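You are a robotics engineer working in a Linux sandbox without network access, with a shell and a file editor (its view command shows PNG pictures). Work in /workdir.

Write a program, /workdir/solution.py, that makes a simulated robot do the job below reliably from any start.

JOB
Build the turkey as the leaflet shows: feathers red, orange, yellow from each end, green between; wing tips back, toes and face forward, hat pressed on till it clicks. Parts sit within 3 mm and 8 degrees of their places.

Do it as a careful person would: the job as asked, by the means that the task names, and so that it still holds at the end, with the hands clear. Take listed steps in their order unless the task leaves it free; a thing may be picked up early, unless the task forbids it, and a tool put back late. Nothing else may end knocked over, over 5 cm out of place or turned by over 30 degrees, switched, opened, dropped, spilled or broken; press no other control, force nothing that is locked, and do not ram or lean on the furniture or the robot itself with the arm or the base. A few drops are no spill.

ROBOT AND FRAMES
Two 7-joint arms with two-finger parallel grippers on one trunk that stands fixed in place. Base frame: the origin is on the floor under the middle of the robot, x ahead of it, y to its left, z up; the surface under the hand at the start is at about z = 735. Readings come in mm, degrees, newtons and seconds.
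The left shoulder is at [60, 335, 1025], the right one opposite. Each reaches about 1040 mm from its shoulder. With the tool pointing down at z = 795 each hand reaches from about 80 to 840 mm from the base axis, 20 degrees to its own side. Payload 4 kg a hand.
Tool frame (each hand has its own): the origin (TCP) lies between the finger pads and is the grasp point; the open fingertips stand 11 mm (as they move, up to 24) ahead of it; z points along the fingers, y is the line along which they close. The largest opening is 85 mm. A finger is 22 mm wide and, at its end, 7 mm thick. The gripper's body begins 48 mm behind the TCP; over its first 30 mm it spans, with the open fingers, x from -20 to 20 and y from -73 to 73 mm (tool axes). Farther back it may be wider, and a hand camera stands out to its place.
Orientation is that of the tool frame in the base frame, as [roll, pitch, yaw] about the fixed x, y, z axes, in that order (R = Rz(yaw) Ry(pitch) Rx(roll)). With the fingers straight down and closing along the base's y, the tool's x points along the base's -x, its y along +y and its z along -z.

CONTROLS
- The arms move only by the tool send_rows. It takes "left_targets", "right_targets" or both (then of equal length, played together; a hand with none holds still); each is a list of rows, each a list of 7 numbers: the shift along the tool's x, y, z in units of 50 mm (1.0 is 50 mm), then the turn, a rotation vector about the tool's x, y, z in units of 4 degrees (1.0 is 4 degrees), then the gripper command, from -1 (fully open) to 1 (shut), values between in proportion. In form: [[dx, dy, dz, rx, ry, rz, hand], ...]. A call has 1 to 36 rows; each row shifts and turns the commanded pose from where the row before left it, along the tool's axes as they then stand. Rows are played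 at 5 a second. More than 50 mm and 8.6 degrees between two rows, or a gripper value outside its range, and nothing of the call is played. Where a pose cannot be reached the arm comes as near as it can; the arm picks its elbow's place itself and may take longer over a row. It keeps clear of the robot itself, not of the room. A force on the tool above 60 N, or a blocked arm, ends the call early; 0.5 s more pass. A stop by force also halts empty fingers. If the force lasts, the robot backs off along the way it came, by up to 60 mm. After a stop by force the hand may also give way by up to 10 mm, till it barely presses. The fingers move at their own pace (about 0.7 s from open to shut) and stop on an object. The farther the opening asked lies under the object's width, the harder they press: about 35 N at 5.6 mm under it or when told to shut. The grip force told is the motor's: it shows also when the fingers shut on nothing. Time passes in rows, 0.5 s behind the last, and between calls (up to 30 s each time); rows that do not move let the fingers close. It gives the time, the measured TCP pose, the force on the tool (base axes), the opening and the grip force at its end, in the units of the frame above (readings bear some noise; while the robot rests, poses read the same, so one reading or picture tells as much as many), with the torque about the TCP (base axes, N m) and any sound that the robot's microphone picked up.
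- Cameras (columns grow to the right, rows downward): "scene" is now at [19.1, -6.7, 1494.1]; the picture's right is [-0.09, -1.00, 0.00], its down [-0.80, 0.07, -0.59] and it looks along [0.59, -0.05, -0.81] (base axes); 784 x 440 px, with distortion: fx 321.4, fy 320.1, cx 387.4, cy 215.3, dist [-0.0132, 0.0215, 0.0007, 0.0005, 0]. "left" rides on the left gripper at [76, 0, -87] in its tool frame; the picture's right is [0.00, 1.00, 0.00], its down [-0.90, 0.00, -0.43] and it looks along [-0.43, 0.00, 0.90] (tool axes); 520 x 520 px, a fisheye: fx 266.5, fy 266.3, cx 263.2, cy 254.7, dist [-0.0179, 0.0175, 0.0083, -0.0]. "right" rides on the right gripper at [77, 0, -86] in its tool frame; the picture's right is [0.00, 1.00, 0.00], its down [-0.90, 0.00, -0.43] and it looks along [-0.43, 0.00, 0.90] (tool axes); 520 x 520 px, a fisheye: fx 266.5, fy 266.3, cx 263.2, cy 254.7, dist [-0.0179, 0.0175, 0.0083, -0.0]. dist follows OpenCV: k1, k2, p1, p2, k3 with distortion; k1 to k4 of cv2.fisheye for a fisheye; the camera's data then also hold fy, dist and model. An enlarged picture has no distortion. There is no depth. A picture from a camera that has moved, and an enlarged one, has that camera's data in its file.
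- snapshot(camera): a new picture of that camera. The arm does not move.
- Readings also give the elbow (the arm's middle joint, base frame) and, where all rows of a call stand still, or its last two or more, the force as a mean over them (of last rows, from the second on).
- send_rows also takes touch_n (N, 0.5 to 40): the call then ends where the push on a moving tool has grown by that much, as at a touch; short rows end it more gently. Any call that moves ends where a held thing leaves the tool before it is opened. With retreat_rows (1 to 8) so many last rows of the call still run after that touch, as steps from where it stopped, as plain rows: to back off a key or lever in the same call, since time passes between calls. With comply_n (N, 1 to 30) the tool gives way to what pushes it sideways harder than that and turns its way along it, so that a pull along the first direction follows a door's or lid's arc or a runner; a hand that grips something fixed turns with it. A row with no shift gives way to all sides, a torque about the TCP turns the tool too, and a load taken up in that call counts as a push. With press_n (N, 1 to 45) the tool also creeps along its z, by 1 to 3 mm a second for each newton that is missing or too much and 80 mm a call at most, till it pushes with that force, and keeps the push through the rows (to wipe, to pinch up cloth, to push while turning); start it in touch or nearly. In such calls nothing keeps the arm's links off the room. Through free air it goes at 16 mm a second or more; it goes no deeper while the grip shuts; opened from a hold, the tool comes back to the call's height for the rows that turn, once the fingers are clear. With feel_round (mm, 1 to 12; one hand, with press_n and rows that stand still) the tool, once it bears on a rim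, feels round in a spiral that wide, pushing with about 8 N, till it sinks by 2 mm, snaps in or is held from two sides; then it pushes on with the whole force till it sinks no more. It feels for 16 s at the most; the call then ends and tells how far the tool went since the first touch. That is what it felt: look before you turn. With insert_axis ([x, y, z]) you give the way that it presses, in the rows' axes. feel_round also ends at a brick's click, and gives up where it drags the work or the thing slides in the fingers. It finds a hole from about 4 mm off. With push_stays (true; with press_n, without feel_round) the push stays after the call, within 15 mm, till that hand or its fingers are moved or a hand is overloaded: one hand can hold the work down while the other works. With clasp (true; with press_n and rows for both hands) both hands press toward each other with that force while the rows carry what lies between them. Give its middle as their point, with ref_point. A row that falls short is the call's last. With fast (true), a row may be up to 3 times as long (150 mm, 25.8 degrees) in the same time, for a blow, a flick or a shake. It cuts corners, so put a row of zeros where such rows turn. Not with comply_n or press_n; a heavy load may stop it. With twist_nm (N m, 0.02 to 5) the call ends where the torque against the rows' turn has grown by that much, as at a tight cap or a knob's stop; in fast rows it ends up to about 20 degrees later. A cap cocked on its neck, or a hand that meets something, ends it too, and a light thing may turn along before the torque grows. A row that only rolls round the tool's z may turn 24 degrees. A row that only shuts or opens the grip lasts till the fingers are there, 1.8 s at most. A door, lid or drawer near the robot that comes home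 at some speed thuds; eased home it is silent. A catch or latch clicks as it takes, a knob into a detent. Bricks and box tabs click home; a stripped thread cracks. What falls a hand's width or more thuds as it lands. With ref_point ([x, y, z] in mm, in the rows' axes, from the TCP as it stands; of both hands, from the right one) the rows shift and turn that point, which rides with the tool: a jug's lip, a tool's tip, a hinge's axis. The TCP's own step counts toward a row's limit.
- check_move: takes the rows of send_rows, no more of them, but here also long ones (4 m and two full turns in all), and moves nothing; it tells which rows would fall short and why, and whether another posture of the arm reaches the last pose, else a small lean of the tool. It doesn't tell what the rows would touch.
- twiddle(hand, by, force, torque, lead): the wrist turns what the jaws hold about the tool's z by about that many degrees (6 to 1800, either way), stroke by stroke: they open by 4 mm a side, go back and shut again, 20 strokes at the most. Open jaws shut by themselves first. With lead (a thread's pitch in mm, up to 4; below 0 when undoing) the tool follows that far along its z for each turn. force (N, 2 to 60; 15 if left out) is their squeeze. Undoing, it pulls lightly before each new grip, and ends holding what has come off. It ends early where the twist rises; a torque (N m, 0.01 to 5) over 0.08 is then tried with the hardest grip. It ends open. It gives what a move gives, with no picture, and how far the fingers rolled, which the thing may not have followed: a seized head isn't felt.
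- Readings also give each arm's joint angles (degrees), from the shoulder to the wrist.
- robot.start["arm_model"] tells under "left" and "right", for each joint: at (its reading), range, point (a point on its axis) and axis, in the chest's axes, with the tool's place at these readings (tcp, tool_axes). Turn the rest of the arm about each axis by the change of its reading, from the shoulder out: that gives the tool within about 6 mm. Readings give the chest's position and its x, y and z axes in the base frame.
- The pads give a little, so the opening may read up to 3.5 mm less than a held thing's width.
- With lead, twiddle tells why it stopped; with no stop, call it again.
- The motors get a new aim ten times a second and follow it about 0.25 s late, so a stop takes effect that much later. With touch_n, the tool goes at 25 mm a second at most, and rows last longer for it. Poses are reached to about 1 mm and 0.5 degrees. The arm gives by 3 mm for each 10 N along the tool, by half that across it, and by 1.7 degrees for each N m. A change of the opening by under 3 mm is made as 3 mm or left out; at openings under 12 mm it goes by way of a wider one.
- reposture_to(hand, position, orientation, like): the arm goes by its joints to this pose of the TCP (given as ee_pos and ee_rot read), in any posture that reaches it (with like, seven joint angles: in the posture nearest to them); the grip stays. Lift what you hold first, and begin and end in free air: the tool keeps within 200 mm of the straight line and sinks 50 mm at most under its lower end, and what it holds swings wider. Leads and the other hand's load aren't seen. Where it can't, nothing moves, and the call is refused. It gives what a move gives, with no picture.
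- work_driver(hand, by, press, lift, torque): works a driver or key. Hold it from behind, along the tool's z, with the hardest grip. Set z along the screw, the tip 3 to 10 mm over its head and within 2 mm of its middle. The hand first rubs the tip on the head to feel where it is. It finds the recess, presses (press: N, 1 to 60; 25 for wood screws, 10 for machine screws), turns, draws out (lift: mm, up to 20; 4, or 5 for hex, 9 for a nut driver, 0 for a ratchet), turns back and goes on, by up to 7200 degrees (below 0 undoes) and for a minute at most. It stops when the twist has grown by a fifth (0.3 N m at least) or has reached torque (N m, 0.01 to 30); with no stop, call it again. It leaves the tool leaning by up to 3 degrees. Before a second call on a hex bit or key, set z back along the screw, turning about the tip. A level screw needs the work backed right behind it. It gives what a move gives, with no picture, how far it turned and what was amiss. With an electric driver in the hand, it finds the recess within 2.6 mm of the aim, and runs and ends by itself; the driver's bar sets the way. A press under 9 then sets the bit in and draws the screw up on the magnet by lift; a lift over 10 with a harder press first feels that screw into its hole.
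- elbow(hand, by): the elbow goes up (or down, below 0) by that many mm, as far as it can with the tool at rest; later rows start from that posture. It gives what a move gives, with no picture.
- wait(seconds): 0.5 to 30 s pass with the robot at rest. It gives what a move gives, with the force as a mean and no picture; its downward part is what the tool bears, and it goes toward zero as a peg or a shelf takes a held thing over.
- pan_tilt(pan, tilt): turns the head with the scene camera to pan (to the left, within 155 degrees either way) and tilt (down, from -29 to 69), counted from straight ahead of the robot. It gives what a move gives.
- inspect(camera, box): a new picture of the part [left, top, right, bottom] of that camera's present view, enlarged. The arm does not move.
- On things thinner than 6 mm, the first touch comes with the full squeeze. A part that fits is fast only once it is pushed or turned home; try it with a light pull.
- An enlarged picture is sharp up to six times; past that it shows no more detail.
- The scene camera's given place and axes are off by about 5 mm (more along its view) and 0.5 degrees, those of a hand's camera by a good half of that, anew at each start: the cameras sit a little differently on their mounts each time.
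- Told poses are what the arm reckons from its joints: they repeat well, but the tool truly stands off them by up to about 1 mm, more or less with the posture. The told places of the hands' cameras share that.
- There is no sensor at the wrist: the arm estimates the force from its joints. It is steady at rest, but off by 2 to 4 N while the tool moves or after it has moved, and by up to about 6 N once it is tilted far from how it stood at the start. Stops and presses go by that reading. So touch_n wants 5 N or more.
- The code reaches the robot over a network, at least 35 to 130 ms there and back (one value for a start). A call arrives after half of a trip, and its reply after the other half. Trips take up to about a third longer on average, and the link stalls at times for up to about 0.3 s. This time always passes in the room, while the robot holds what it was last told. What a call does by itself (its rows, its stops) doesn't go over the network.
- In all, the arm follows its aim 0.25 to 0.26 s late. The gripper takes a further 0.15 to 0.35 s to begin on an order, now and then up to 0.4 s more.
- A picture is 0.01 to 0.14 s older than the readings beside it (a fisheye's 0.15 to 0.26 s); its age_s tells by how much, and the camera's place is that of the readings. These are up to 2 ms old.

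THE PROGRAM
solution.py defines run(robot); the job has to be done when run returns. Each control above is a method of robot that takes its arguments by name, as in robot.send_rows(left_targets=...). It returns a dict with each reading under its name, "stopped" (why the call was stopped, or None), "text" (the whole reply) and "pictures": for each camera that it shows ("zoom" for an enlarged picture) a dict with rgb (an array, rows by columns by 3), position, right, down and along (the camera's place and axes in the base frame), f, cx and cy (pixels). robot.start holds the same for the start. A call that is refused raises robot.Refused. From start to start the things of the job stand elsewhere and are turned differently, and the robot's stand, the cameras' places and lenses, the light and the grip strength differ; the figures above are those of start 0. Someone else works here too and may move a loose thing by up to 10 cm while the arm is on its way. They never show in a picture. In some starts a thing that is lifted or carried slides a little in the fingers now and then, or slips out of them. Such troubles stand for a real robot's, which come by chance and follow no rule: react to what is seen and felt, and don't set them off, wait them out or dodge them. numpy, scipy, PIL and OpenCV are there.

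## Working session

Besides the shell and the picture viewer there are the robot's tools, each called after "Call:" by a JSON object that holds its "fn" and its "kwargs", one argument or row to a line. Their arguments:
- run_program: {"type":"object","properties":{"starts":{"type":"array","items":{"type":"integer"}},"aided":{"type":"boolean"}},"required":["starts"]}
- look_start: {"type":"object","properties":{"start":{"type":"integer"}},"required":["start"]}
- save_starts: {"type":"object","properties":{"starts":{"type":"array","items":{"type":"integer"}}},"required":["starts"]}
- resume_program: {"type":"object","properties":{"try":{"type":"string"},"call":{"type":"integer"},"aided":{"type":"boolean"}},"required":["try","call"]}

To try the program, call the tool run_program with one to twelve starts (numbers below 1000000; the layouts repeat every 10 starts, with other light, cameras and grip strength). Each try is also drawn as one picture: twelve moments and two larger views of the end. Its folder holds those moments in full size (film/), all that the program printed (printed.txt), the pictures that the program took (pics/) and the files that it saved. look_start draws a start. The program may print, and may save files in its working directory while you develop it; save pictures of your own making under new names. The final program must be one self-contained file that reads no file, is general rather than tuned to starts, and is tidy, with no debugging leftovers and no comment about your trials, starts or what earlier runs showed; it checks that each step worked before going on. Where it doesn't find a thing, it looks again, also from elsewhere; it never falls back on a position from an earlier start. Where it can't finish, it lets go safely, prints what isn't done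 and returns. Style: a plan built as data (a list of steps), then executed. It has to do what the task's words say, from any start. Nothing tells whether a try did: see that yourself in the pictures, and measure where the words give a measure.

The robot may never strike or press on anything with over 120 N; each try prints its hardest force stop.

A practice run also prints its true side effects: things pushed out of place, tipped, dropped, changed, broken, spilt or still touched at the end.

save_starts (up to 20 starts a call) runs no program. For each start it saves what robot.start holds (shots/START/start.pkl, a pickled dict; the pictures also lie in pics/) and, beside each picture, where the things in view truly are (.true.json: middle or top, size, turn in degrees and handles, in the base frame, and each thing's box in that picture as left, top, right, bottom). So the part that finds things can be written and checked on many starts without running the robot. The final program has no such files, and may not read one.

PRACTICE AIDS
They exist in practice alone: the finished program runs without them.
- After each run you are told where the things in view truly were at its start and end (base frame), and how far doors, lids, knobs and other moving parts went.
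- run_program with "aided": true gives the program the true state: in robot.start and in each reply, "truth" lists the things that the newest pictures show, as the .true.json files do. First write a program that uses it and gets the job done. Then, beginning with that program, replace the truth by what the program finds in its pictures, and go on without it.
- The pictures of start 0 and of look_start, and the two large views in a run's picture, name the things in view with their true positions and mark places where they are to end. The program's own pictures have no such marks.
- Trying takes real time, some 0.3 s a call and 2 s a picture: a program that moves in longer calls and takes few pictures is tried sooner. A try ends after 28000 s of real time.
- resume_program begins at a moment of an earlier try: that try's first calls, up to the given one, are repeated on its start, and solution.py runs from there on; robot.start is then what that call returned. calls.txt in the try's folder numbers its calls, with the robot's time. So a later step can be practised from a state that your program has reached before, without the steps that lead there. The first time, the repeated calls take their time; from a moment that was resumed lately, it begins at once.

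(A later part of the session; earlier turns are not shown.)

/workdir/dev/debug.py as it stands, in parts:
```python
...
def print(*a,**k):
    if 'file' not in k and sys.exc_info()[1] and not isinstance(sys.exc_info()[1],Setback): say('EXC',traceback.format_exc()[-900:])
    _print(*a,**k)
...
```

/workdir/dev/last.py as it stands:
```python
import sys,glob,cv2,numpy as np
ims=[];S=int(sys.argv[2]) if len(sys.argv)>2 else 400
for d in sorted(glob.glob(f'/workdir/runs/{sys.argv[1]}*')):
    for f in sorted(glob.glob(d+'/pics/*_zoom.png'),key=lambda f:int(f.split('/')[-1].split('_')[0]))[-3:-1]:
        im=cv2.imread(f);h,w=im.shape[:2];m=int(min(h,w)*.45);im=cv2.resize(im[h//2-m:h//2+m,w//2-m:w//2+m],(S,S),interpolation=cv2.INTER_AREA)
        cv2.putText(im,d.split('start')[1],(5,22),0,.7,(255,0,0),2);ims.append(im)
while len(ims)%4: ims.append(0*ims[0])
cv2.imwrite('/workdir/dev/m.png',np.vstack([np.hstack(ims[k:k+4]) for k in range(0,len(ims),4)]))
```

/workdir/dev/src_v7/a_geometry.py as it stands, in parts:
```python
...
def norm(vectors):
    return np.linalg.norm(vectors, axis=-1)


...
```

```bash
cd /workdir && cat src/*.py | diff - solution.py && echo same && wc -l solution.py && python dev/last.py "041_start" 330 && ls runs 2>/dev/null | tail -8
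```

```text
same
2556 solution.py
039_start40
039_start41
040_start41
041_start42
041_start43
041_start44
041_start45
041_start46
```

View /workdir/dev/m.png

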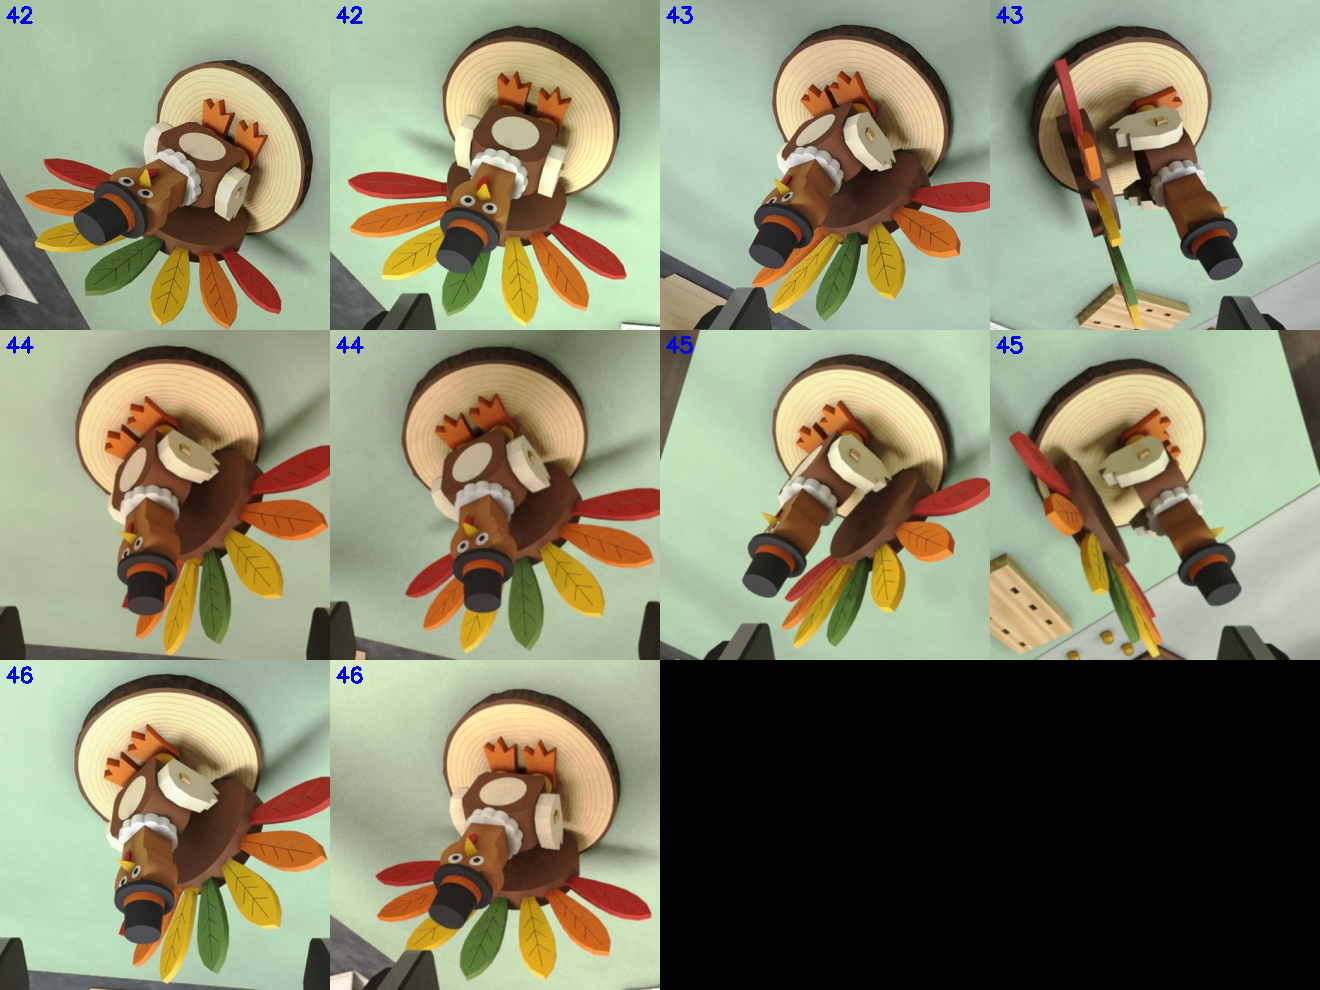

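Call:
{"fn": "run_program", "kwargs": {
  "starts": [47,48,49,50,51]
}}

```text
start 47: the program ran to its end; ended at 1084 s after 496 calls; force stops 0; side effects: none; picture: runs/042_start47/film.png
truly, at the start (base frame, mm): log slice middle [674.0, -44.0, 768.0], turned -116.0 degrees; tail block middle [816.0, 284.0, 789.0], turned -96.0 degrees; tail feather middle [582.0, 208.0, 788.0], turned -107.0 degrees; tail feather middle [629.0, 171.0, 788.0], turned -107.0 degrees; tail feather middle [569.0, 166.0, 788.0], turned -107.0 degrees; tail feather middle [617.0, 129.0, 788.0], turned -107.0 degrees; tail feather middle [654.0, 256.0, 788.0], turned -107.0 degrees; tail feather middle [594.0, 250.0, 788.0], turned -107.0 degrees; tail feather middle [642.0, 213.0, 788.0], turned -107.0 degrees; turkey foot middle [736.0, -291.0, 740.0], turned -61.0 degrees; leg bead middle [758.0, -224.0, 744.0], turned -167.0 degrees; turkey wing middle [888.0, -271.0, 751.0], turned 53.0 degrees; turkey foot middle [678.0, -215.0, 740.0], turned -139.0 degrees; leg bead middle [424.0, -143.0, 744.0], turned -169.0 degrees; turkey wing middle [603.0, -378.0, 751.0], turned -94.0 degrees; turkey body middle [589.0, -233.0, 774.0], turned 37.0 degrees
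truly, at the end (base frame, mm): log slice middle [451.0, -110.0, 768.0], turned -118.0 degrees; tail block middle [492.0, -132.0, 799.0], turned 63.0 degrees; tail feather middle [455.0, -204.0, 831.0], turned 63.0 degrees; tail feather middle [463.0, -188.0, 859.0], turned 63.0 degrees; tail feather middle [476.0, -163.0, 878.0], turned 63.0 degrees; tail feather middle [492.0, -132.0, 885.0], turned -117.0 degrees; tail feather middle [508.0, -101.0, 878.0], turned -117.0 degrees; tail feather middle [520.0, -76.0, 859.0], turned -117.0 degrees; tail feather middle [529.0, -59.0, 831.0], turned -117.0 degrees; turkey foot middle [415.0, -110.0, 762.0], turned -117.0 degrees; leg bead middle [428.0, -117.0, 776.0], turned 151.0 degrees; turkey wing middle [431.0, -138.0, 812.0], turned -28.0 degrees; turkey foot middle [432.0, -80.0, 762.0], turned -118.0 degrees; leg bead middle [444.0, -86.0, 776.0], turned -28.0 degrees; turkey wing middle [463.0, -76.0, 812.0], turned -28.0 degrees; turkey body middle [436.0, -101.0, 824.0], turned -118.0 degrees
The turkey is built.

start 48: the program ran to its end; ended at 1196 s after 536 calls; force stops 0; side effects: none; picture: runs/042_start48/film.png
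truly, at the start (base frame, mm): log slice middle [715.0, -49.0, 768.0], turned 83.0 degrees; tail block middle [790.0, 184.0, 789.0], turned -101.0 degrees; tail feather middle [602.0, 164.0, 788.0], turned -84.0 degrees; tail feather middle [660.0, 148.0, 788.0], turned -84.0 degrees; tail feather middle [607.0, 120.0, 788.0], turned -84.0 degrees; tail feather middle [665.0, 105.0, 788.0], turned -84.0 degrees; tail feather middle [650.0, 236.0, 788.0], turned -84.0 degrees; tail feather middle [597.0, 208.0, 788.0], turned -84.0 degrees; tail feather middle [655.0, 192.0, 788.0], turned -84.0 degrees; turkey foot middle [903.0, -475.0, 740.0], turned 166.0 degrees; leg bead middle [925.0, -390.0, 744.0], turned -139.0 degrees; turkey wing middle [837.0, -110.0, 751.0], turned -75.0 degrees; turkey foot middle [607.0, -272.0, 740.0], turned 107.0 degrees; leg bead middle [493.0, -124.0, 744.0], turned 166.0 degrees; turkey wing middle [723.0, -323.0, 751.0], turned -25.0 degrees; turkey body middle [498.0, -283.0, 774.0], turned 4.0 degrees
truly, at the end (base frame, mm): log slice middle [508.0, -107.0, 768.0], turned -117.0 degrees; tail block middle [549.0, -128.0, 799.0], turned 63.0 degrees; tail feather middle [512.0, -201.0, 831.0], turned 63.0 degrees; tail feather middle [520.0, -184.0, 859.0], turned 63.0 degrees; tail feather middle [533.0, -160.0, 878.0], turned 63.0 degrees; tail feather middle [549.0, -128.0, 885.0], turned -117.0 degrees; tail feather middle [565.0, -97.0, 878.0], turned 63.0 degrees; tail feather middle [576.0, -71.0, 859.0], turned 63.0 degrees; tail feather middle [586.0, -56.0, 831.0], turned 63.0 degrees; turkey foot middle [473.0, -108.0, 762.0], turned -117.0 degrees; leg bead middle [484.0, -114.0, 776.0], turned -123.0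 degrees; turkey wing middle [488.0, -136.0, 812.0], turned -26.0 degrees; turkey foot middle [488.0, -78.0, 762.0], turned -117.0 degrees; leg bead middle [500.0, -84.0, 776.0], turned -8.0 degrees; turkey wing middle [519.0, -73.0, 812.0], turned -26.0 degrees; turkey body middle [492.0, -99.0, 824.0], turned -116.0 degrees
The turkey is built.

start 49: the program ran to its end; ended at 983 s after 449 calls; force stops 0; side effects: none; picture: runs/042_start49/film.png
truly, at the start (base frame, mm): log slice middle [582.0, 61.0, 768.0], turned -87.0 degrees; tail block middle [727.0, 314.0, 789.0], turned -45.0 degrees; tail feather middle [536.0, 297.0, 788.0], turned -73.0 degrees; tail feather middle [596.0, 293.0, 788.0], turned -73.0 degrees; tail feather middle [549.0, 255.0, 788.0], turned -73.0 degrees; tail feather middle [609.0, 251.0, 788.0], turned -73.0 degrees; tail feather middle [569.0, 376.0, 788.0], turned -73.0 degrees; tail feather middle [522.0, 339.0, 788.0], turned -73.0 degrees; tail feather middle [582.0, 334.0, 788.0], turned -73.0 degrees; turkey foot middle [750.0, 60.0, 740.0], turned -151.0 degrees; leg bead middle [584.0, -233.0, 744.0], turned -170.0 degrees; turkey wing middle [637.0, -193.0, 751.0], turned -86.0 degrees; turkey foot middle [730.0, -198.0, 740.0], turned 141.0 degrees; leg bead middle [776.0, -275.0, 744.0], turned 112.0 degrees; turkey wing middle [601.0, -307.0, 751.0], turned -148.0 degrees; turkey body middle [521.0, -104.0, 774.0], turned 8.0 degrees
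truly, at the end (base frame, mm): log slice middle [430.0, -49.0, 768.0], turned -111.0 degrees; tail block middle [473.0, -65.0, 799.0], turned -111.0 degrees; tail feather middle [443.0, -141.0, 831.0], turned 69.0 degrees; tail feather middle [450.0, -124.0, 859.0], turned -111.0 degrees; tail feather middle [460.0, -98.0, 878.0], turned 69.0 degrees; tail feather middle [473.0, -65.0, 885.0], turned 69.0 degrees; tail feather middle [486.0, -32.0, 878.0], turned -111.0 degrees; tail feather middle [495.0, -6.0, 859.0], turned -111.0 degrees; tail feather middle [502.0, 11.0, 831.0], turned 69.0 degrees; turkey foot middle [407.0, -22.0, 762.0], turned -110.0 degrees; leg bead middle [420.0, -27.0, 776.0], turned -169.0 degrees; turkey wing middle [438.0, -14.0, 812.0], turned -21.0 degrees; turkey foot middle [395.0, -54.0, 762.0], turned -110.0 degrees; leg bead middle [407.0, -58.0, 776.0], turned 174.0 degrees; turkey wing middle [413.0, -79.0, 812.0], turned -21.0 degrees; turkey body middle [414.0, -42.0, 824.0], turned -111.0 degrees
The turkey is built.

start 50: the program ran to its end; ended at 1155 s after 520 calls; force stops 0; side effects: none; picture: runs/042_start50/film.png
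truly, at the start (base frame, mm): log slice middle [613.0, -93.0, 768.0], turned -92.0 degrees; tail block middle [709.0, 172.0, 789.0], turned -75.0 degrees; tail feather middle [567.0, 117.0, 788.0], turned -109.0 degrees; tail feather middle [612.0, 78.0, 788.0], turned -109.0 degrees; tail feather middle [552.0, 75.0, 788.0], turned -109.0 degrees; tail feather middle [598.0, 36.0, 788.0], turned -109.0 degrees; tail feather middle [641.0, 161.0, 788.0], turned -109.0 degrees; tail feather middle [581.0, 158.0, 788.0], turned -109.0 degrees; tail feather middle [627.0, 119.0, 788.0], turned -109.0 degrees; turkey foot middle [670.0, -230.0, 740.0], turned 65.0 degrees; leg bead middle [904.0, -368.0, 744.0], turned 94.0 degrees; turkey wing middle [526.0, -227.0, 751.0], turned 126.0 degrees; turkey foot middle [707.0, -429.0, 740.0], turned -26.0 degrees; leg bead middle [466.0, -225.0, 744.0], turned -2.0 degrees; turkey wing middle [635.0, -283.0, 751.0], turned -18.0 degrees; turkey body middle [433.0, -39.0, 774.0], turned 108.0 degrees
truly, at the end (base frame, mm): log slice middle [389.0, 31.0, 768.0], turned -101.0 degrees; tail block middle [434.0, 22.0, 799.0], turned -101.0 degrees; tail feather middle [418.0, -58.0, 831.0], turned 79.0 degrees; tail feather middle [422.0, -40.0, 859.0], turned -101.0 degrees; tail feather middle [427.0, -12.0, 878.0], turned 79.0 degrees; tail feather middle [434.0, 22.0, 885.0], turned 79.0 degrees; tail feather middle [440.0, 57.0, 878.0], turned -101.0 degrees; tail feather middle [446.0, 84.0, 859.0], turned -101.0 degrees; tail feather middle [449.0, 102.0, 831.0], turned 79.0 degrees; turkey foot middle [361.0, 54.0, 762.0], turned -100.0 degrees; leg bead middle [367.0, 18.0, 776.0], turned -44.0 degrees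; turkey wing middle [390.0, 67.0, 812.0], turned -12.0 degrees; turkey foot middle [355.0, 21.0, 762.0], turned -99.0 degrees; leg bead middle [374.0, 51.0, 776.0], turned 22.0 degrees; turkey wing middle [376.0, -2.0, 812.0], turned -12.0 degrees; turkey body middle [371.0, 35.0, 824.0], turned -102.0 degrees
Setback: the log slice is not where it was seen.
Setback: the bead slipped out of the fingers.
Setback: the body slipped out of the fingers.
The turkey is built.

start 51: the program ran to its end; ended at 1242 s after 530 calls; force stops 0; side effects: none; picture: runs/042_start51/film.png
truly, at the start (base frame, mm): log slice middle [632.0, 39.0, 768.0], turned -80.0 degrees; tail block middle [797.0, 352.0, 789.0], turned -90.0 degrees; tail feather middle [479.0, 272.0, 788.0], turned -119.0 degrees; tail feather middle [517.0, 225.0, 788.0], turned -119.0 degrees; tail feather middle [458.0, 233.0, 788.0], turned -119.0 degrees; tail feather middle [496.0, 187.0, 788.0], turned -119.0 degrees; tail feather middle [560.0, 303.0, 788.0], turned -119.0 degrees; tail feather middle [500.0, 310.0, 788.0], turned -119.0 degrees; tail feather middle [538.0, 264.0, 788.0], turned -119.0 degrees; turkey foot middle [574.0, -118.0, 740.0], turned -126.0 degrees; leg bead middle [501.0, -34.0, 744.0], turned -157.0 degrees; turkey wing middle [721.0, -130.0, 751.0], turned 151.0 degrees; turkey foot middle [584.0, -236.0, 740.0], turned -150.0 degrees; leg bead middle [608.0, -351.0, 744.0], turned -167.0 degrees; turkey wing middle [502.0, -182.0, 751.0], turned 126.0 degrees; turkey body middle [470.0, 85.0, 774.0], turned 22.0 degrees
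truly, at the end (base frame, mm): log slice middle [430.0, -91.0, 768.0], turned -117.0 degrees; tail block middle [471.0, -111.0, 799.0], turned 63.0 degrees; tail feather middle [435.0, -184.0, 831.0], turned 63.0 degrees; tail feather middle [443.0, -168.0, 859.0], turned -117.0 degrees; tail feather middle [456.0, -143.0, 878.0], turned 63.0 degrees; tail feather middle [471.0, -111.0, 885.0], turned 63.0 degrees; tail feather middle [487.0, -80.0, 878.0], turned 63.0 degrees; tail feather middle [499.0, -55.0, 859.0], turned 63.0 degrees; tail feather middle [507.0, -38.0, 831.0], turned 63.0 degrees; turkey foot middle [410.0, -62.0, 762.0], turned -116.0 degrees; leg bead middle [407.0, -98.0, 776.0], turned -33.0 degrees; turkey wing middle [410.0, -120.0, 812.0], turned -26.0 degrees; turkey foot middle [394.0, -93.0, 762.0], turned -114.0 degrees; leg bead middle [422.0, -68.0, 776.0], turned -115.0 degrees; turkey wing middle [441.0, -57.0, 812.0], turned -26.0 degrees; turkey body middle [415.0, -83.0, 824.0], turned -116.0 degrees
Setback: the jaws did not shut squarely on the bead.
The turkey is built.
```

```bash
cd /workdir && python dev/last.py "042_start" 330
```

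```text
(no output)
```

View /workdir/dev/m.png

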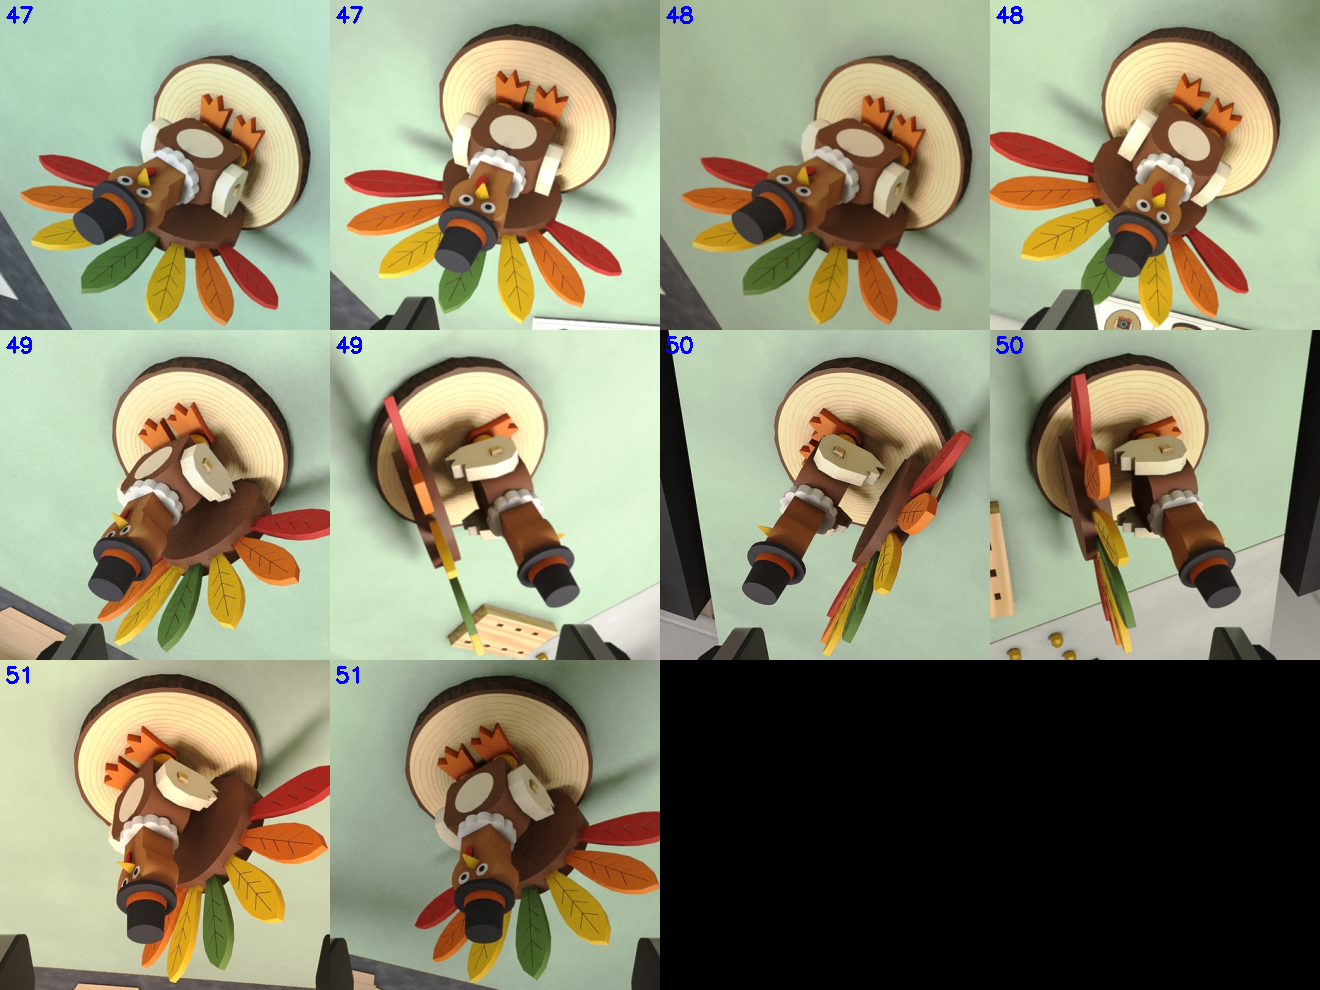

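View /workdir/runs/042_start50/film.png

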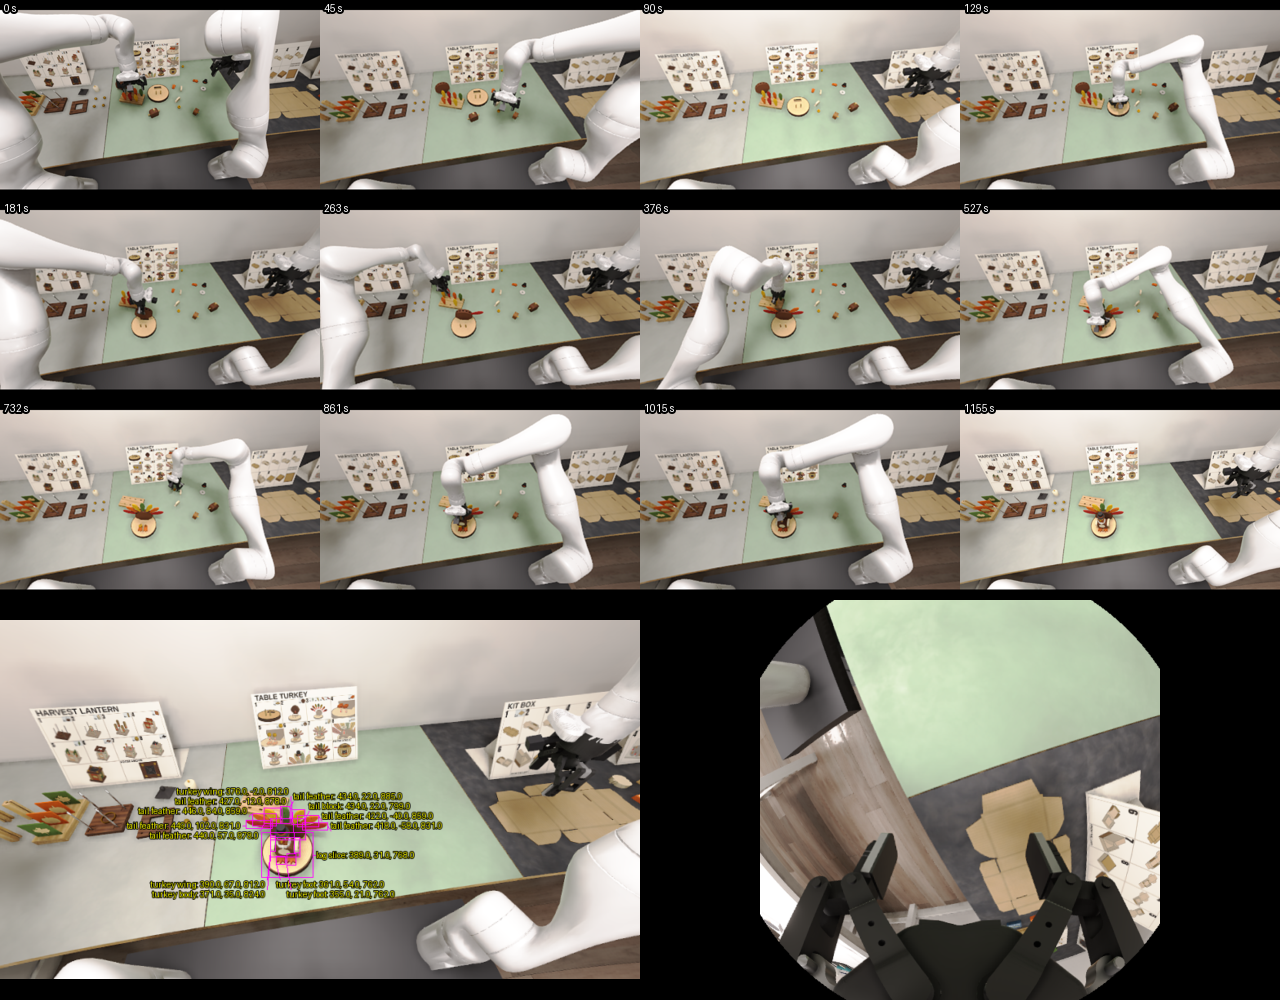

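```bash
cd /workdir && ls runs/042_start50 && for d in runs/041_start4* runs/042_start*; do echo "$d: clicks $(grep -ci click $d/calls.txt) thuds $(grep -ci thud $d/calls.txt) | $(tr '\n' ' ' < $d/printed.txt)"; done; tail -3 runs/042_start50/calls.txt | cut -c1-300; grep -n -i "click" solution.py; grep -n -E "open\(|imread|np\.load|pickle|truth|imwrite|\.save\(" solution.py; sed -n 1,30p solution.py
```

```text
calls.txt
film
film.png
pics
printed.txt
solution.py
runs/041_start42: clicks 0 thuds 0 | Setback: the head slipped out of the fingers. The turkey is built. 
runs/041_start43: clicks 0 thuds 0 | The turkey is built. 
runs/041_start44: clicks 0 thuds 0 | Setback: the bead slipped out of the fingers. Setback: the bead slipped out of the fingers. The turkey is built. 
runs/041_start45: clicks 0 thuds 0 | Setback: the log slice slipped out of the fingers. The turkey is built. 
runs/041_start46: clicks 0 thuds 0 | Setback: the jaws did not shut squarely on the bead. Setback: the foot slipped out of the fingers. Setback: the collar slipped out of the fingers. Setback: the collar slipped out of the fingers. The turkey is built. 
runs/042_start47: clicks 0 thuds 0 | The turkey is built. 
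runs/042_start48: clicks 0 thuds 0 | The turkey is built. 
runs/042_start49: clicks 0 thuds 0 | The turkey is built. 
runs/042_start50: clicks 0 thuds 0 | Setback: the log slice is not where it was seen. Setback: the bead slipped out of the fingers. Setback: the body slipped out of the fingers. The turkey is built. 
runs/042_start51: clicks 0 thuds 0 | Setback: the jaws did not shut squarely on the bead. The turkey is built. 
518 1148.1 s inspect
519 1154.7 s send_rows
520 1154.8 s inspect
1125:    """The robot, its latest readings, and the number of clicks that it has heard."""
1128:        self.robot, self.reply, self.clicks = robot, dict(robot.start), 0
1135:        self.clicks += bool(re.search(r"heard:.*(snap|click)", self.reply["text"]))
1467:    clicks: bool = False
1489:    Step(10, "hat", HAT, "head", shift(z=51), 9, clicks=True),
1622:        self.rack, self.loose, self.built, self.clicked = [], [], {}, set()
2336:    def press(self, arm, target, clicks):
2337:        """Presses the held part on, harder and harder, till one more click than so many has been heard."""
2340:            if self.link.clicks == clicks:
2342:        if self.link.clicks == clicks:
2344:            raise Setback(f"the {target.step.name} did not click")
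2345:        self.bench.clicked.add(target.step)
2382:                arm, clicks, (_, direction, depth) = grasps[-1].arm, self.link.clicks, self.goal_of(leg)
2385:                if leg.step and leg.step.clicks:
2386:                    self.press(arm, leg, clicks)
2466:        elif not step.clicks:
2468:        elif step not in bench.clicked:
2474:            if not step.clicks and not self.seated(part, step):
2481:            if step in bench.clicked or step.under in bench.built or len(bench.carried_by(step.name)) > 1:
"""Builds the table turkey as its leaflet shows.

Every part is a small polygon model.  Parts are found by matching the models' edges to
camera pictures, carried over on paths that are checked against the arm's joints and the
things on the table, lined up with their places by eye, and pushed home by feel.
Lengths are in mm, angles in degrees; a pose is a 4 x 4 matrix.
"""
import contextlib
import functools
import itertools
import math
import re
from dataclasses import dataclass, field, replace
from typing import NamedTuple

import cv2
import numpy as np
from scipy.sparse import csr_matrix
from scipy.sparse.csgraph import dijkstra
from scipy.spatial import ConvexHull, cKDTree
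from scipy.spatial.distance import cdist
from scipy.spatial.transform import Rotation

# ----------------------------------------------------------------------------- poses

UP = np.array([0.0, 0.0, 1.0])


def shift(x=0.0, y=0.0, z=0.0):
    pose = np.eye(4)
```

```bash
cd /workdir && cat > dev/final_measure.py <<'EOF'
import re, numpy as np
ends = {
47:"log slice middle [451.0, -110.0, 768.0], turned -118.0 degrees; tail block middle [492.0, -132.0, 799.0], turned 63.0 degrees; tail feather middle [455.0, -204.0, 831.0], turned 63.0 degrees; tail feather middle [463.0, -188.0, 859.0], turned 63.0 degrees; tail feather middle [476.0, -163.0, 878.0], turned 63.0 degrees; tail feather middle [492.0, -132.0, 885.0], turned -117.0 degrees; tail feather middle [508.0, -101.0, 878.0], turned -117.0 degrees; tail feather middle [520.0, -76.0, 859.0], turned -117.0 degrees; tail feather middle [529.0, -59.0, 831.0], turned -117.0 degrees; turkey foot middle [415.0, -110.0, 762.0], turned -117.0 degrees; leg bead middle [428.0, -117.0, 776.0], turned 151.0 degrees; turkey wing middle [431.0, -138.0, 812.0], turned -28.0 degrees; turkey foot middle [432.0, -80.0, 762.0], turned -118.0 degrees; leg bead middle [444.0, -86.0, 776.0], turned -28.0 degrees; turkey wing middle [463.0, -76.0, 812.0], turned -28.0 degrees; turkey body middle [436.0, -101.0, 824.0], turned -118.0 degrees",
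48:"log slice middle [508.0, -107.0, 768.0], turned -117.0 degrees; tail block middle [549.0, -128.0, 799.0], turned 63.0 degrees; tail feather middle [512.0, -201.0, 831.0], turned 63.0 degrees; tail feather middle [520.0, -184.0, 859.0], turned 63.0 degrees; tail feather middle [533.0, -160.0, 878.0], turned 63.0 degrees; tail feather middle [549.0, -128.0, 885.0], turned -117.0 degrees; tail feather middle [565.0, -97.0, 878.0], turned 63.0 degrees; tail feather middle [576.0, -71.0, 859.0], turned 63.0 degrees; tail feather middle [586.0, -56.0, 831.0], turned 63.0 degrees; turkey foot middle [473.0, -108.0, 762.0], turned -117.0 degrees; leg bead middle [484.0, -114.0, 776.0], turned -123.0 degrees; turkey wing middle [488.0, -136.0, 812.0], turned -26.0 degrees; turkey foot middle [488.0, -78.0, 762.0], turned -117.0 degrees; leg bead middle [500.0, -84.0, 776.0], turned -8.0 degrees; turkey wing middle [519.0, -73.0, 812.0], turned -26.0 degrees; turkey body middle [492.0, -99.0, 824.0], turned -116.0 degrees",
49:"log slice middle [430.0, -49.0, 768.0], turned -111.0 degrees; tail block middle [473.0, -65.0, 799.0], turned -111.0 degrees; tail feather middle [443.0, -141.0, 831.0], turned 69.0 degrees; tail feather middle [450.0, -124.0, 859.0], turned -111.0 degrees; tail feather middle [460.0, -98.0, 878.0], turned 69.0 degrees; tail feather middle [473.0, -65.0, 885.0], turned 69.0 degrees; tail feather middle [486.0, -32.0, 878.0], turned -111.0 degrees; tail feather middle [495.0, -6.0, 859.0], turned -111.0 degrees; tail feather middle [502.0, 11.0, 831.0], turned 69.0 degrees; turkey foot middle [407.0, -22.0, 762.0], turned -110.0 degrees; leg bead middle [420.0, -27.0, 776.0], turned -169.0 degrees; turkey wing middle [438.0, -14.0, 812.0], turned -21.0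 degrees; turkey foot middle [395.0, -54.0, 762.0], turned -110.0 degrees; leg bead middle [407.0, -58.0, 776.0], turned 174.0 degrees; turkey wing middle [413.0, -79.0, 812.0], turned -21.0 degrees; turkey body middle [414.0, -42.0, 824.0], turned -111.0 degrees",
50:"log slice middle [389.0, 31.0, 768.0], turned -101.0 degrees; tail block middle [434.0, 22.0, 799.0], turned -101.0 degrees; tail feather middle [418.0, -58.0, 831.0], turned 79.0 degrees; tail feather middle [422.0, -40.0, 859.0], turned -101.0 degrees; tail feather middle [427.0, -12.0, 878.0], turned 79.0 degrees; tail feather middle [434.0, 22.0, 885.0], turned 79.0 degrees; tail feather middle [440.0, 57.0, 878.0], turned -101.0 degrees; tail feather middle [446.0, 84.0, 859.0], turned -101.0 degrees; tail feather middle [449.0, 102.0, 831.0], turned 79.0 degrees; turkey foot middle [361.0, 54.0, 762.0], turned -100.0 degrees; leg bead middle [367.0, 18.0, 776.0], turned -44.0 degrees; turkey wing middle [390.0, 67.0, 812.0], turned -12.0 degrees; turkey foot middle [355.0, 21.0, 762.0], turned -99.0 degrees; leg bead middle [374.0, 51.0, 776.0], turned 22.0 degrees; turkey wing middle [376.0, -2.0, 812.0], turned -12.0 degrees; turkey body middle [371.0, 35.0, 824.0], turned -102.0 degrees",
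51:"log slice middle [430.0, -91.0, 768.0], turned -117.0 degrees; tail block middle [471.0, -111.0, 799.0], turned 63.0 degrees; tail feather middle [435.0, -184.0, 831.0], turned 63.0 degrees; tail feather middle [443.0, -168.0, 859.0], turned -117.0 degrees; tail feather middle [456.0, -143.0, 878.0], turned 63.0 degrees; tail feather middle [471.0, -111.0, 885.0], turned 63.0 degrees; tail feather middle [487.0, -80.0, 878.0], turned 63.0 degrees; tail feather middle [499.0, -55.0, 859.0], turned 63.0 degrees; tail feather middle [507.0, -38.0, 831.0], turned 63.0 degrees; turkey foot middle [410.0, -62.0, 762.0], turned -116.0 degrees; leg bead middle [407.0, -98.0, 776.0], turned -33.0 degrees; turkey wing middle [410.0, -120.0, 812.0], turned -26.0 degrees; turkey foot middle [394.0, -93.0, 762.0], turned -114.0 degrees; leg bead middle [422.0, -68.0, 776.0], turned -115.0 degrees; turkey wing middle [441.0, -57.0, 812.0], turned -26.0 degrees; turkey body middle [415.0, -83.0, 824.0], turned -116.0 degrees"}
rows={}
for s,t in ends.items():
    it=[(n.strip(),np.array(eval(p)),float(a)) for n,p,a in re.findall(r"([a-z ]+) middle (\[[^\]]+\]), turned (-?[\d.]+)",t)]
    o,a=it[0][1],np.radians(it[0][2]); R=np.array([[np.cos(a),np.sin(a),0],[-np.sin(a),np.cos(a),0],[0,0,1]])
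    loc=sorted([(n,tuple(R@(p-o)),(y-it[0][2]+45)%90-45) for n,p,y in it[1:]])
    for i,(n,p,y) in enumerate(loc): rows.setdefault((i,n),[]).append((*p,y))
for (i,n),v in rows.items():
    v=np.array(v); m=v.mean(0)
    print(f"{n:13s} mean {m[:3].round(1)}  largest spread {np.linalg.norm(v[:,:3]-m[:3],axis=1).max():.1f} mm", "" if 'bead' in n else f"largest turn {abs(v[:,3]).max():.0f}")
EOF
python dev/final_measure.py
```

```text
leg bead      mean [-17.1 -17.7   8. ]  largest spread 0.9 mm 
leg bead      mean [ 16.9 -18.    8. ]  largest spread 1.1 mm 
tail block    mean [-0.1 46.  31. ]  largest spread 0.8 mm largest turn 1
tail feather  mean [-81.5  45.4  63. ]  largest spread 1.2 mm largest turn 1
tail feather  mean [-63.   45.1  91. ]  largest spread 0.8 mm largest turn 1
tail feather  mean [-35.3  45.9 110. ]  largest spread 0.8 mm largest turn 1
tail feather  mean [-1.00e-01  4.60e+01  1.17e+02]  largest spread 0.8 mm largest turn 1
tail feather  mean [ 35.1  46.2 110. ]  largest spread 0.8 mm largest turn 1
tail feather  mean [63.1 46.2 91. ]  largest spread 1.0 mm largest turn 1
tail feather  mean [81.3 46.2 63. ]  largest spread 1.5 mm largest turn 1
turkey body   mean [ -0.5 -17.6  56. ]  largest spread 0.8 mm largest turn 1
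turkey foot   mean [-17.1 -31.2  -6. ]  largest spread 0.7 mm largest turn 1
turkey foot   mean [ 17.1 -31.2  -6. ]  largest spread 1.1 mm largest turn 3
turkey wing   mean [-35.5  -5.5  44. ]  largest spread 0.5 mm largest turn 1
turkey wing   mean [34.6 -5.1 44. ]  largest spread 1.4 mm largest turn 1
```

```bash
cd /workdir && sed -n 2336,2346p solution.py && sed -n 2378,2392p solution.py && sed -n 2455,2556p solution.py && cmp solution.py runs/042_start51/solution.py && cmp solution.py runs/041_start42/solution.py && echo "tested file = final file"
```

```text
    def press(self, arm, target, clicks):
        """Presses the held part on, harder and harder, till one more click than so many has been heard."""
        axis = self.goal_of(target)[1] @ arm.pose[:3, :3]
        for force in (15, 30, 45):
            if self.link.clicks == clicks:
                arm.play([arm.pose] * 8, press_n=force, insert_axis=axis.tolist())
        if self.link.clicks == clicks:
            arm.move(self.tool_for(arm, target, target.step.depth + STANDOFF), pace=0.3)
            raise Setback(f"the {target.step.name} did not click")
        self.bench.clicked.add(target.step)

                self.drag(part)
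            elif self.pick(part, grasps[0]):
                if len(grasps) > 2:
                    self.hand_over(*grasps[1:3])
                arm, clicks, (_, direction, depth) = grasps[-1].arm, self.link.clicks, self.goal_of(leg)
                self.travel(arm, shift(*-direction * (depth + FIRST_LOOK)) @ grasps[-1].tool)
                self.insert(arm, leg)
                if leg.step and leg.step.clicks:
                    self.press(arm, leg, clicks)
                if not leg.step:
                    part.pose = leg.pose
                self.release(arm)
                if leg is target:
                    return arm
        raise Setback(f"no hold gets the {part.kind.name} to its place")
                part.pose = self.bench.seat_of(step) @ nudge(step.sag)
                self.check(arm, part, step)

    def do(self, step):
        """Carries out a step. A part that seems to sit badly counts as built until the turkey is looked over."""
        bench = self.bench
        if not bench.part_for(step) and not self.seek(step.kind):
            raise Missing(f"the {step.name} is nowhere to be seen")
        part = bench.part_for(step)
        if not step.host:
            self.lay_log(part)
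        elif not step.clicks:
            self.build_in(part, step)
        elif step not in bench.clicked:
            self.bring(part, Target(step))
        bench.loose.remove(part)
        bench.built[step.name] = part
        if step.host:
            part.pose = part.kind.nearest(part.pose, bench.seat_of(step))
            if not step.clicks and not self.seated(part, step):
                raise Setback(f"the {step.name} does not seem to sit well")

    def look_over(self):
        """Inspects the turkey. Parts that are amiss and can be got at count as not built; names the others."""
        bench, stuck = self.bench, []
        for step, part in reversed(self.inspect().items()):
            if step in bench.clicked or step.under in bench.built or len(bench.carried_by(step.name)) > 1:
                stuck.append(step.name)
            else:
                bench.last_loss = bench.built.pop(step.name).middle
                bench.loose += [part] if part else []
        return stuck

    def free_hands(self):
        """Puts down whatever is held and takes both arms out of the way."""
        for arm in sorted(self.arms, key=lambda arm: bool(arm.load)):
            if arm.load:
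                self.put_down(arm)
            elif not arm.parked and arm.slack(arm.pose @ shift(z=-50)) > 0:
                arm.play(arm.glide(arm.pose, arm.pose @ shift(z=-50), 0.4))
            self.park(arm)

    def recover(self):
        self.free_hands()
        for arm in self.arms:
            self.stow(arm)
        self.bench.review(self.overview())
        if len(self.bench.built) > 1:
            self.look_over()
        self.find_missing()

    def next_step(self, attempts):
        """The next open step of the plan.

        A step that has met with a setback, or needs more than one carry, waits for the others of its picture,
        which may make room for it.
        """
        ranks = {step: (step.picture, attempts[step]) for step in PLAN if step.name not in self.bench.built}
        steps = [step for step, rank in ranks.items() if rank == min(ranks.values())]
        for step in steps[:-1]:
            if (part := self.bench.part_for(step)) and self.direct(part, Target(step)):
                return step
        return steps[-1]

    def work(self):
        """Goes through the plan; gives the names of what is not as it should be."""
        setbacks, shaken, attempts = 0, False, dict.fromkeys(PLAN, 0)
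        while setbacks < MOST_SETBACKS:
            try:
                if not self.bench or self.bench.site is None:
                    self.take_stock()
                elif shaken:
                    self.recover()
                shaken = False
                while len(self.bench.built) < len(PLAN):
                    step = self.next_step(attempts)
                    attempts[step] += 1
                    self.do(step)
                stuck = self.look_over()
                if len(self.bench.built) == len(PLAN):
                    return stuck
            except (Setback, ValueError, IndexError, cv2.error) as setback:
                print(f"Setback: {setback}.")
                if isinstance(setback, Lost):
                    self.bench.forget(setback.part)
                shaken = True
            setbacks += 1
        return []


def run(robot):
    builder, amiss = Builder(robot), []
    try:
        amiss = builder.work()
    except Missing as reason:
        print(f"Stopped: {reason}.")
    finally:
        for _ in range(3):
            with contextlib.suppress(Setback):
                builder.free_hands()
    amiss += [step.name for step in PLAN if not builder.bench or step.name not in builder.bench.built]
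    print(f"Not done: {', '.join(amiss)}." if amiss else "The turkey is built.")
tested file = final file
```

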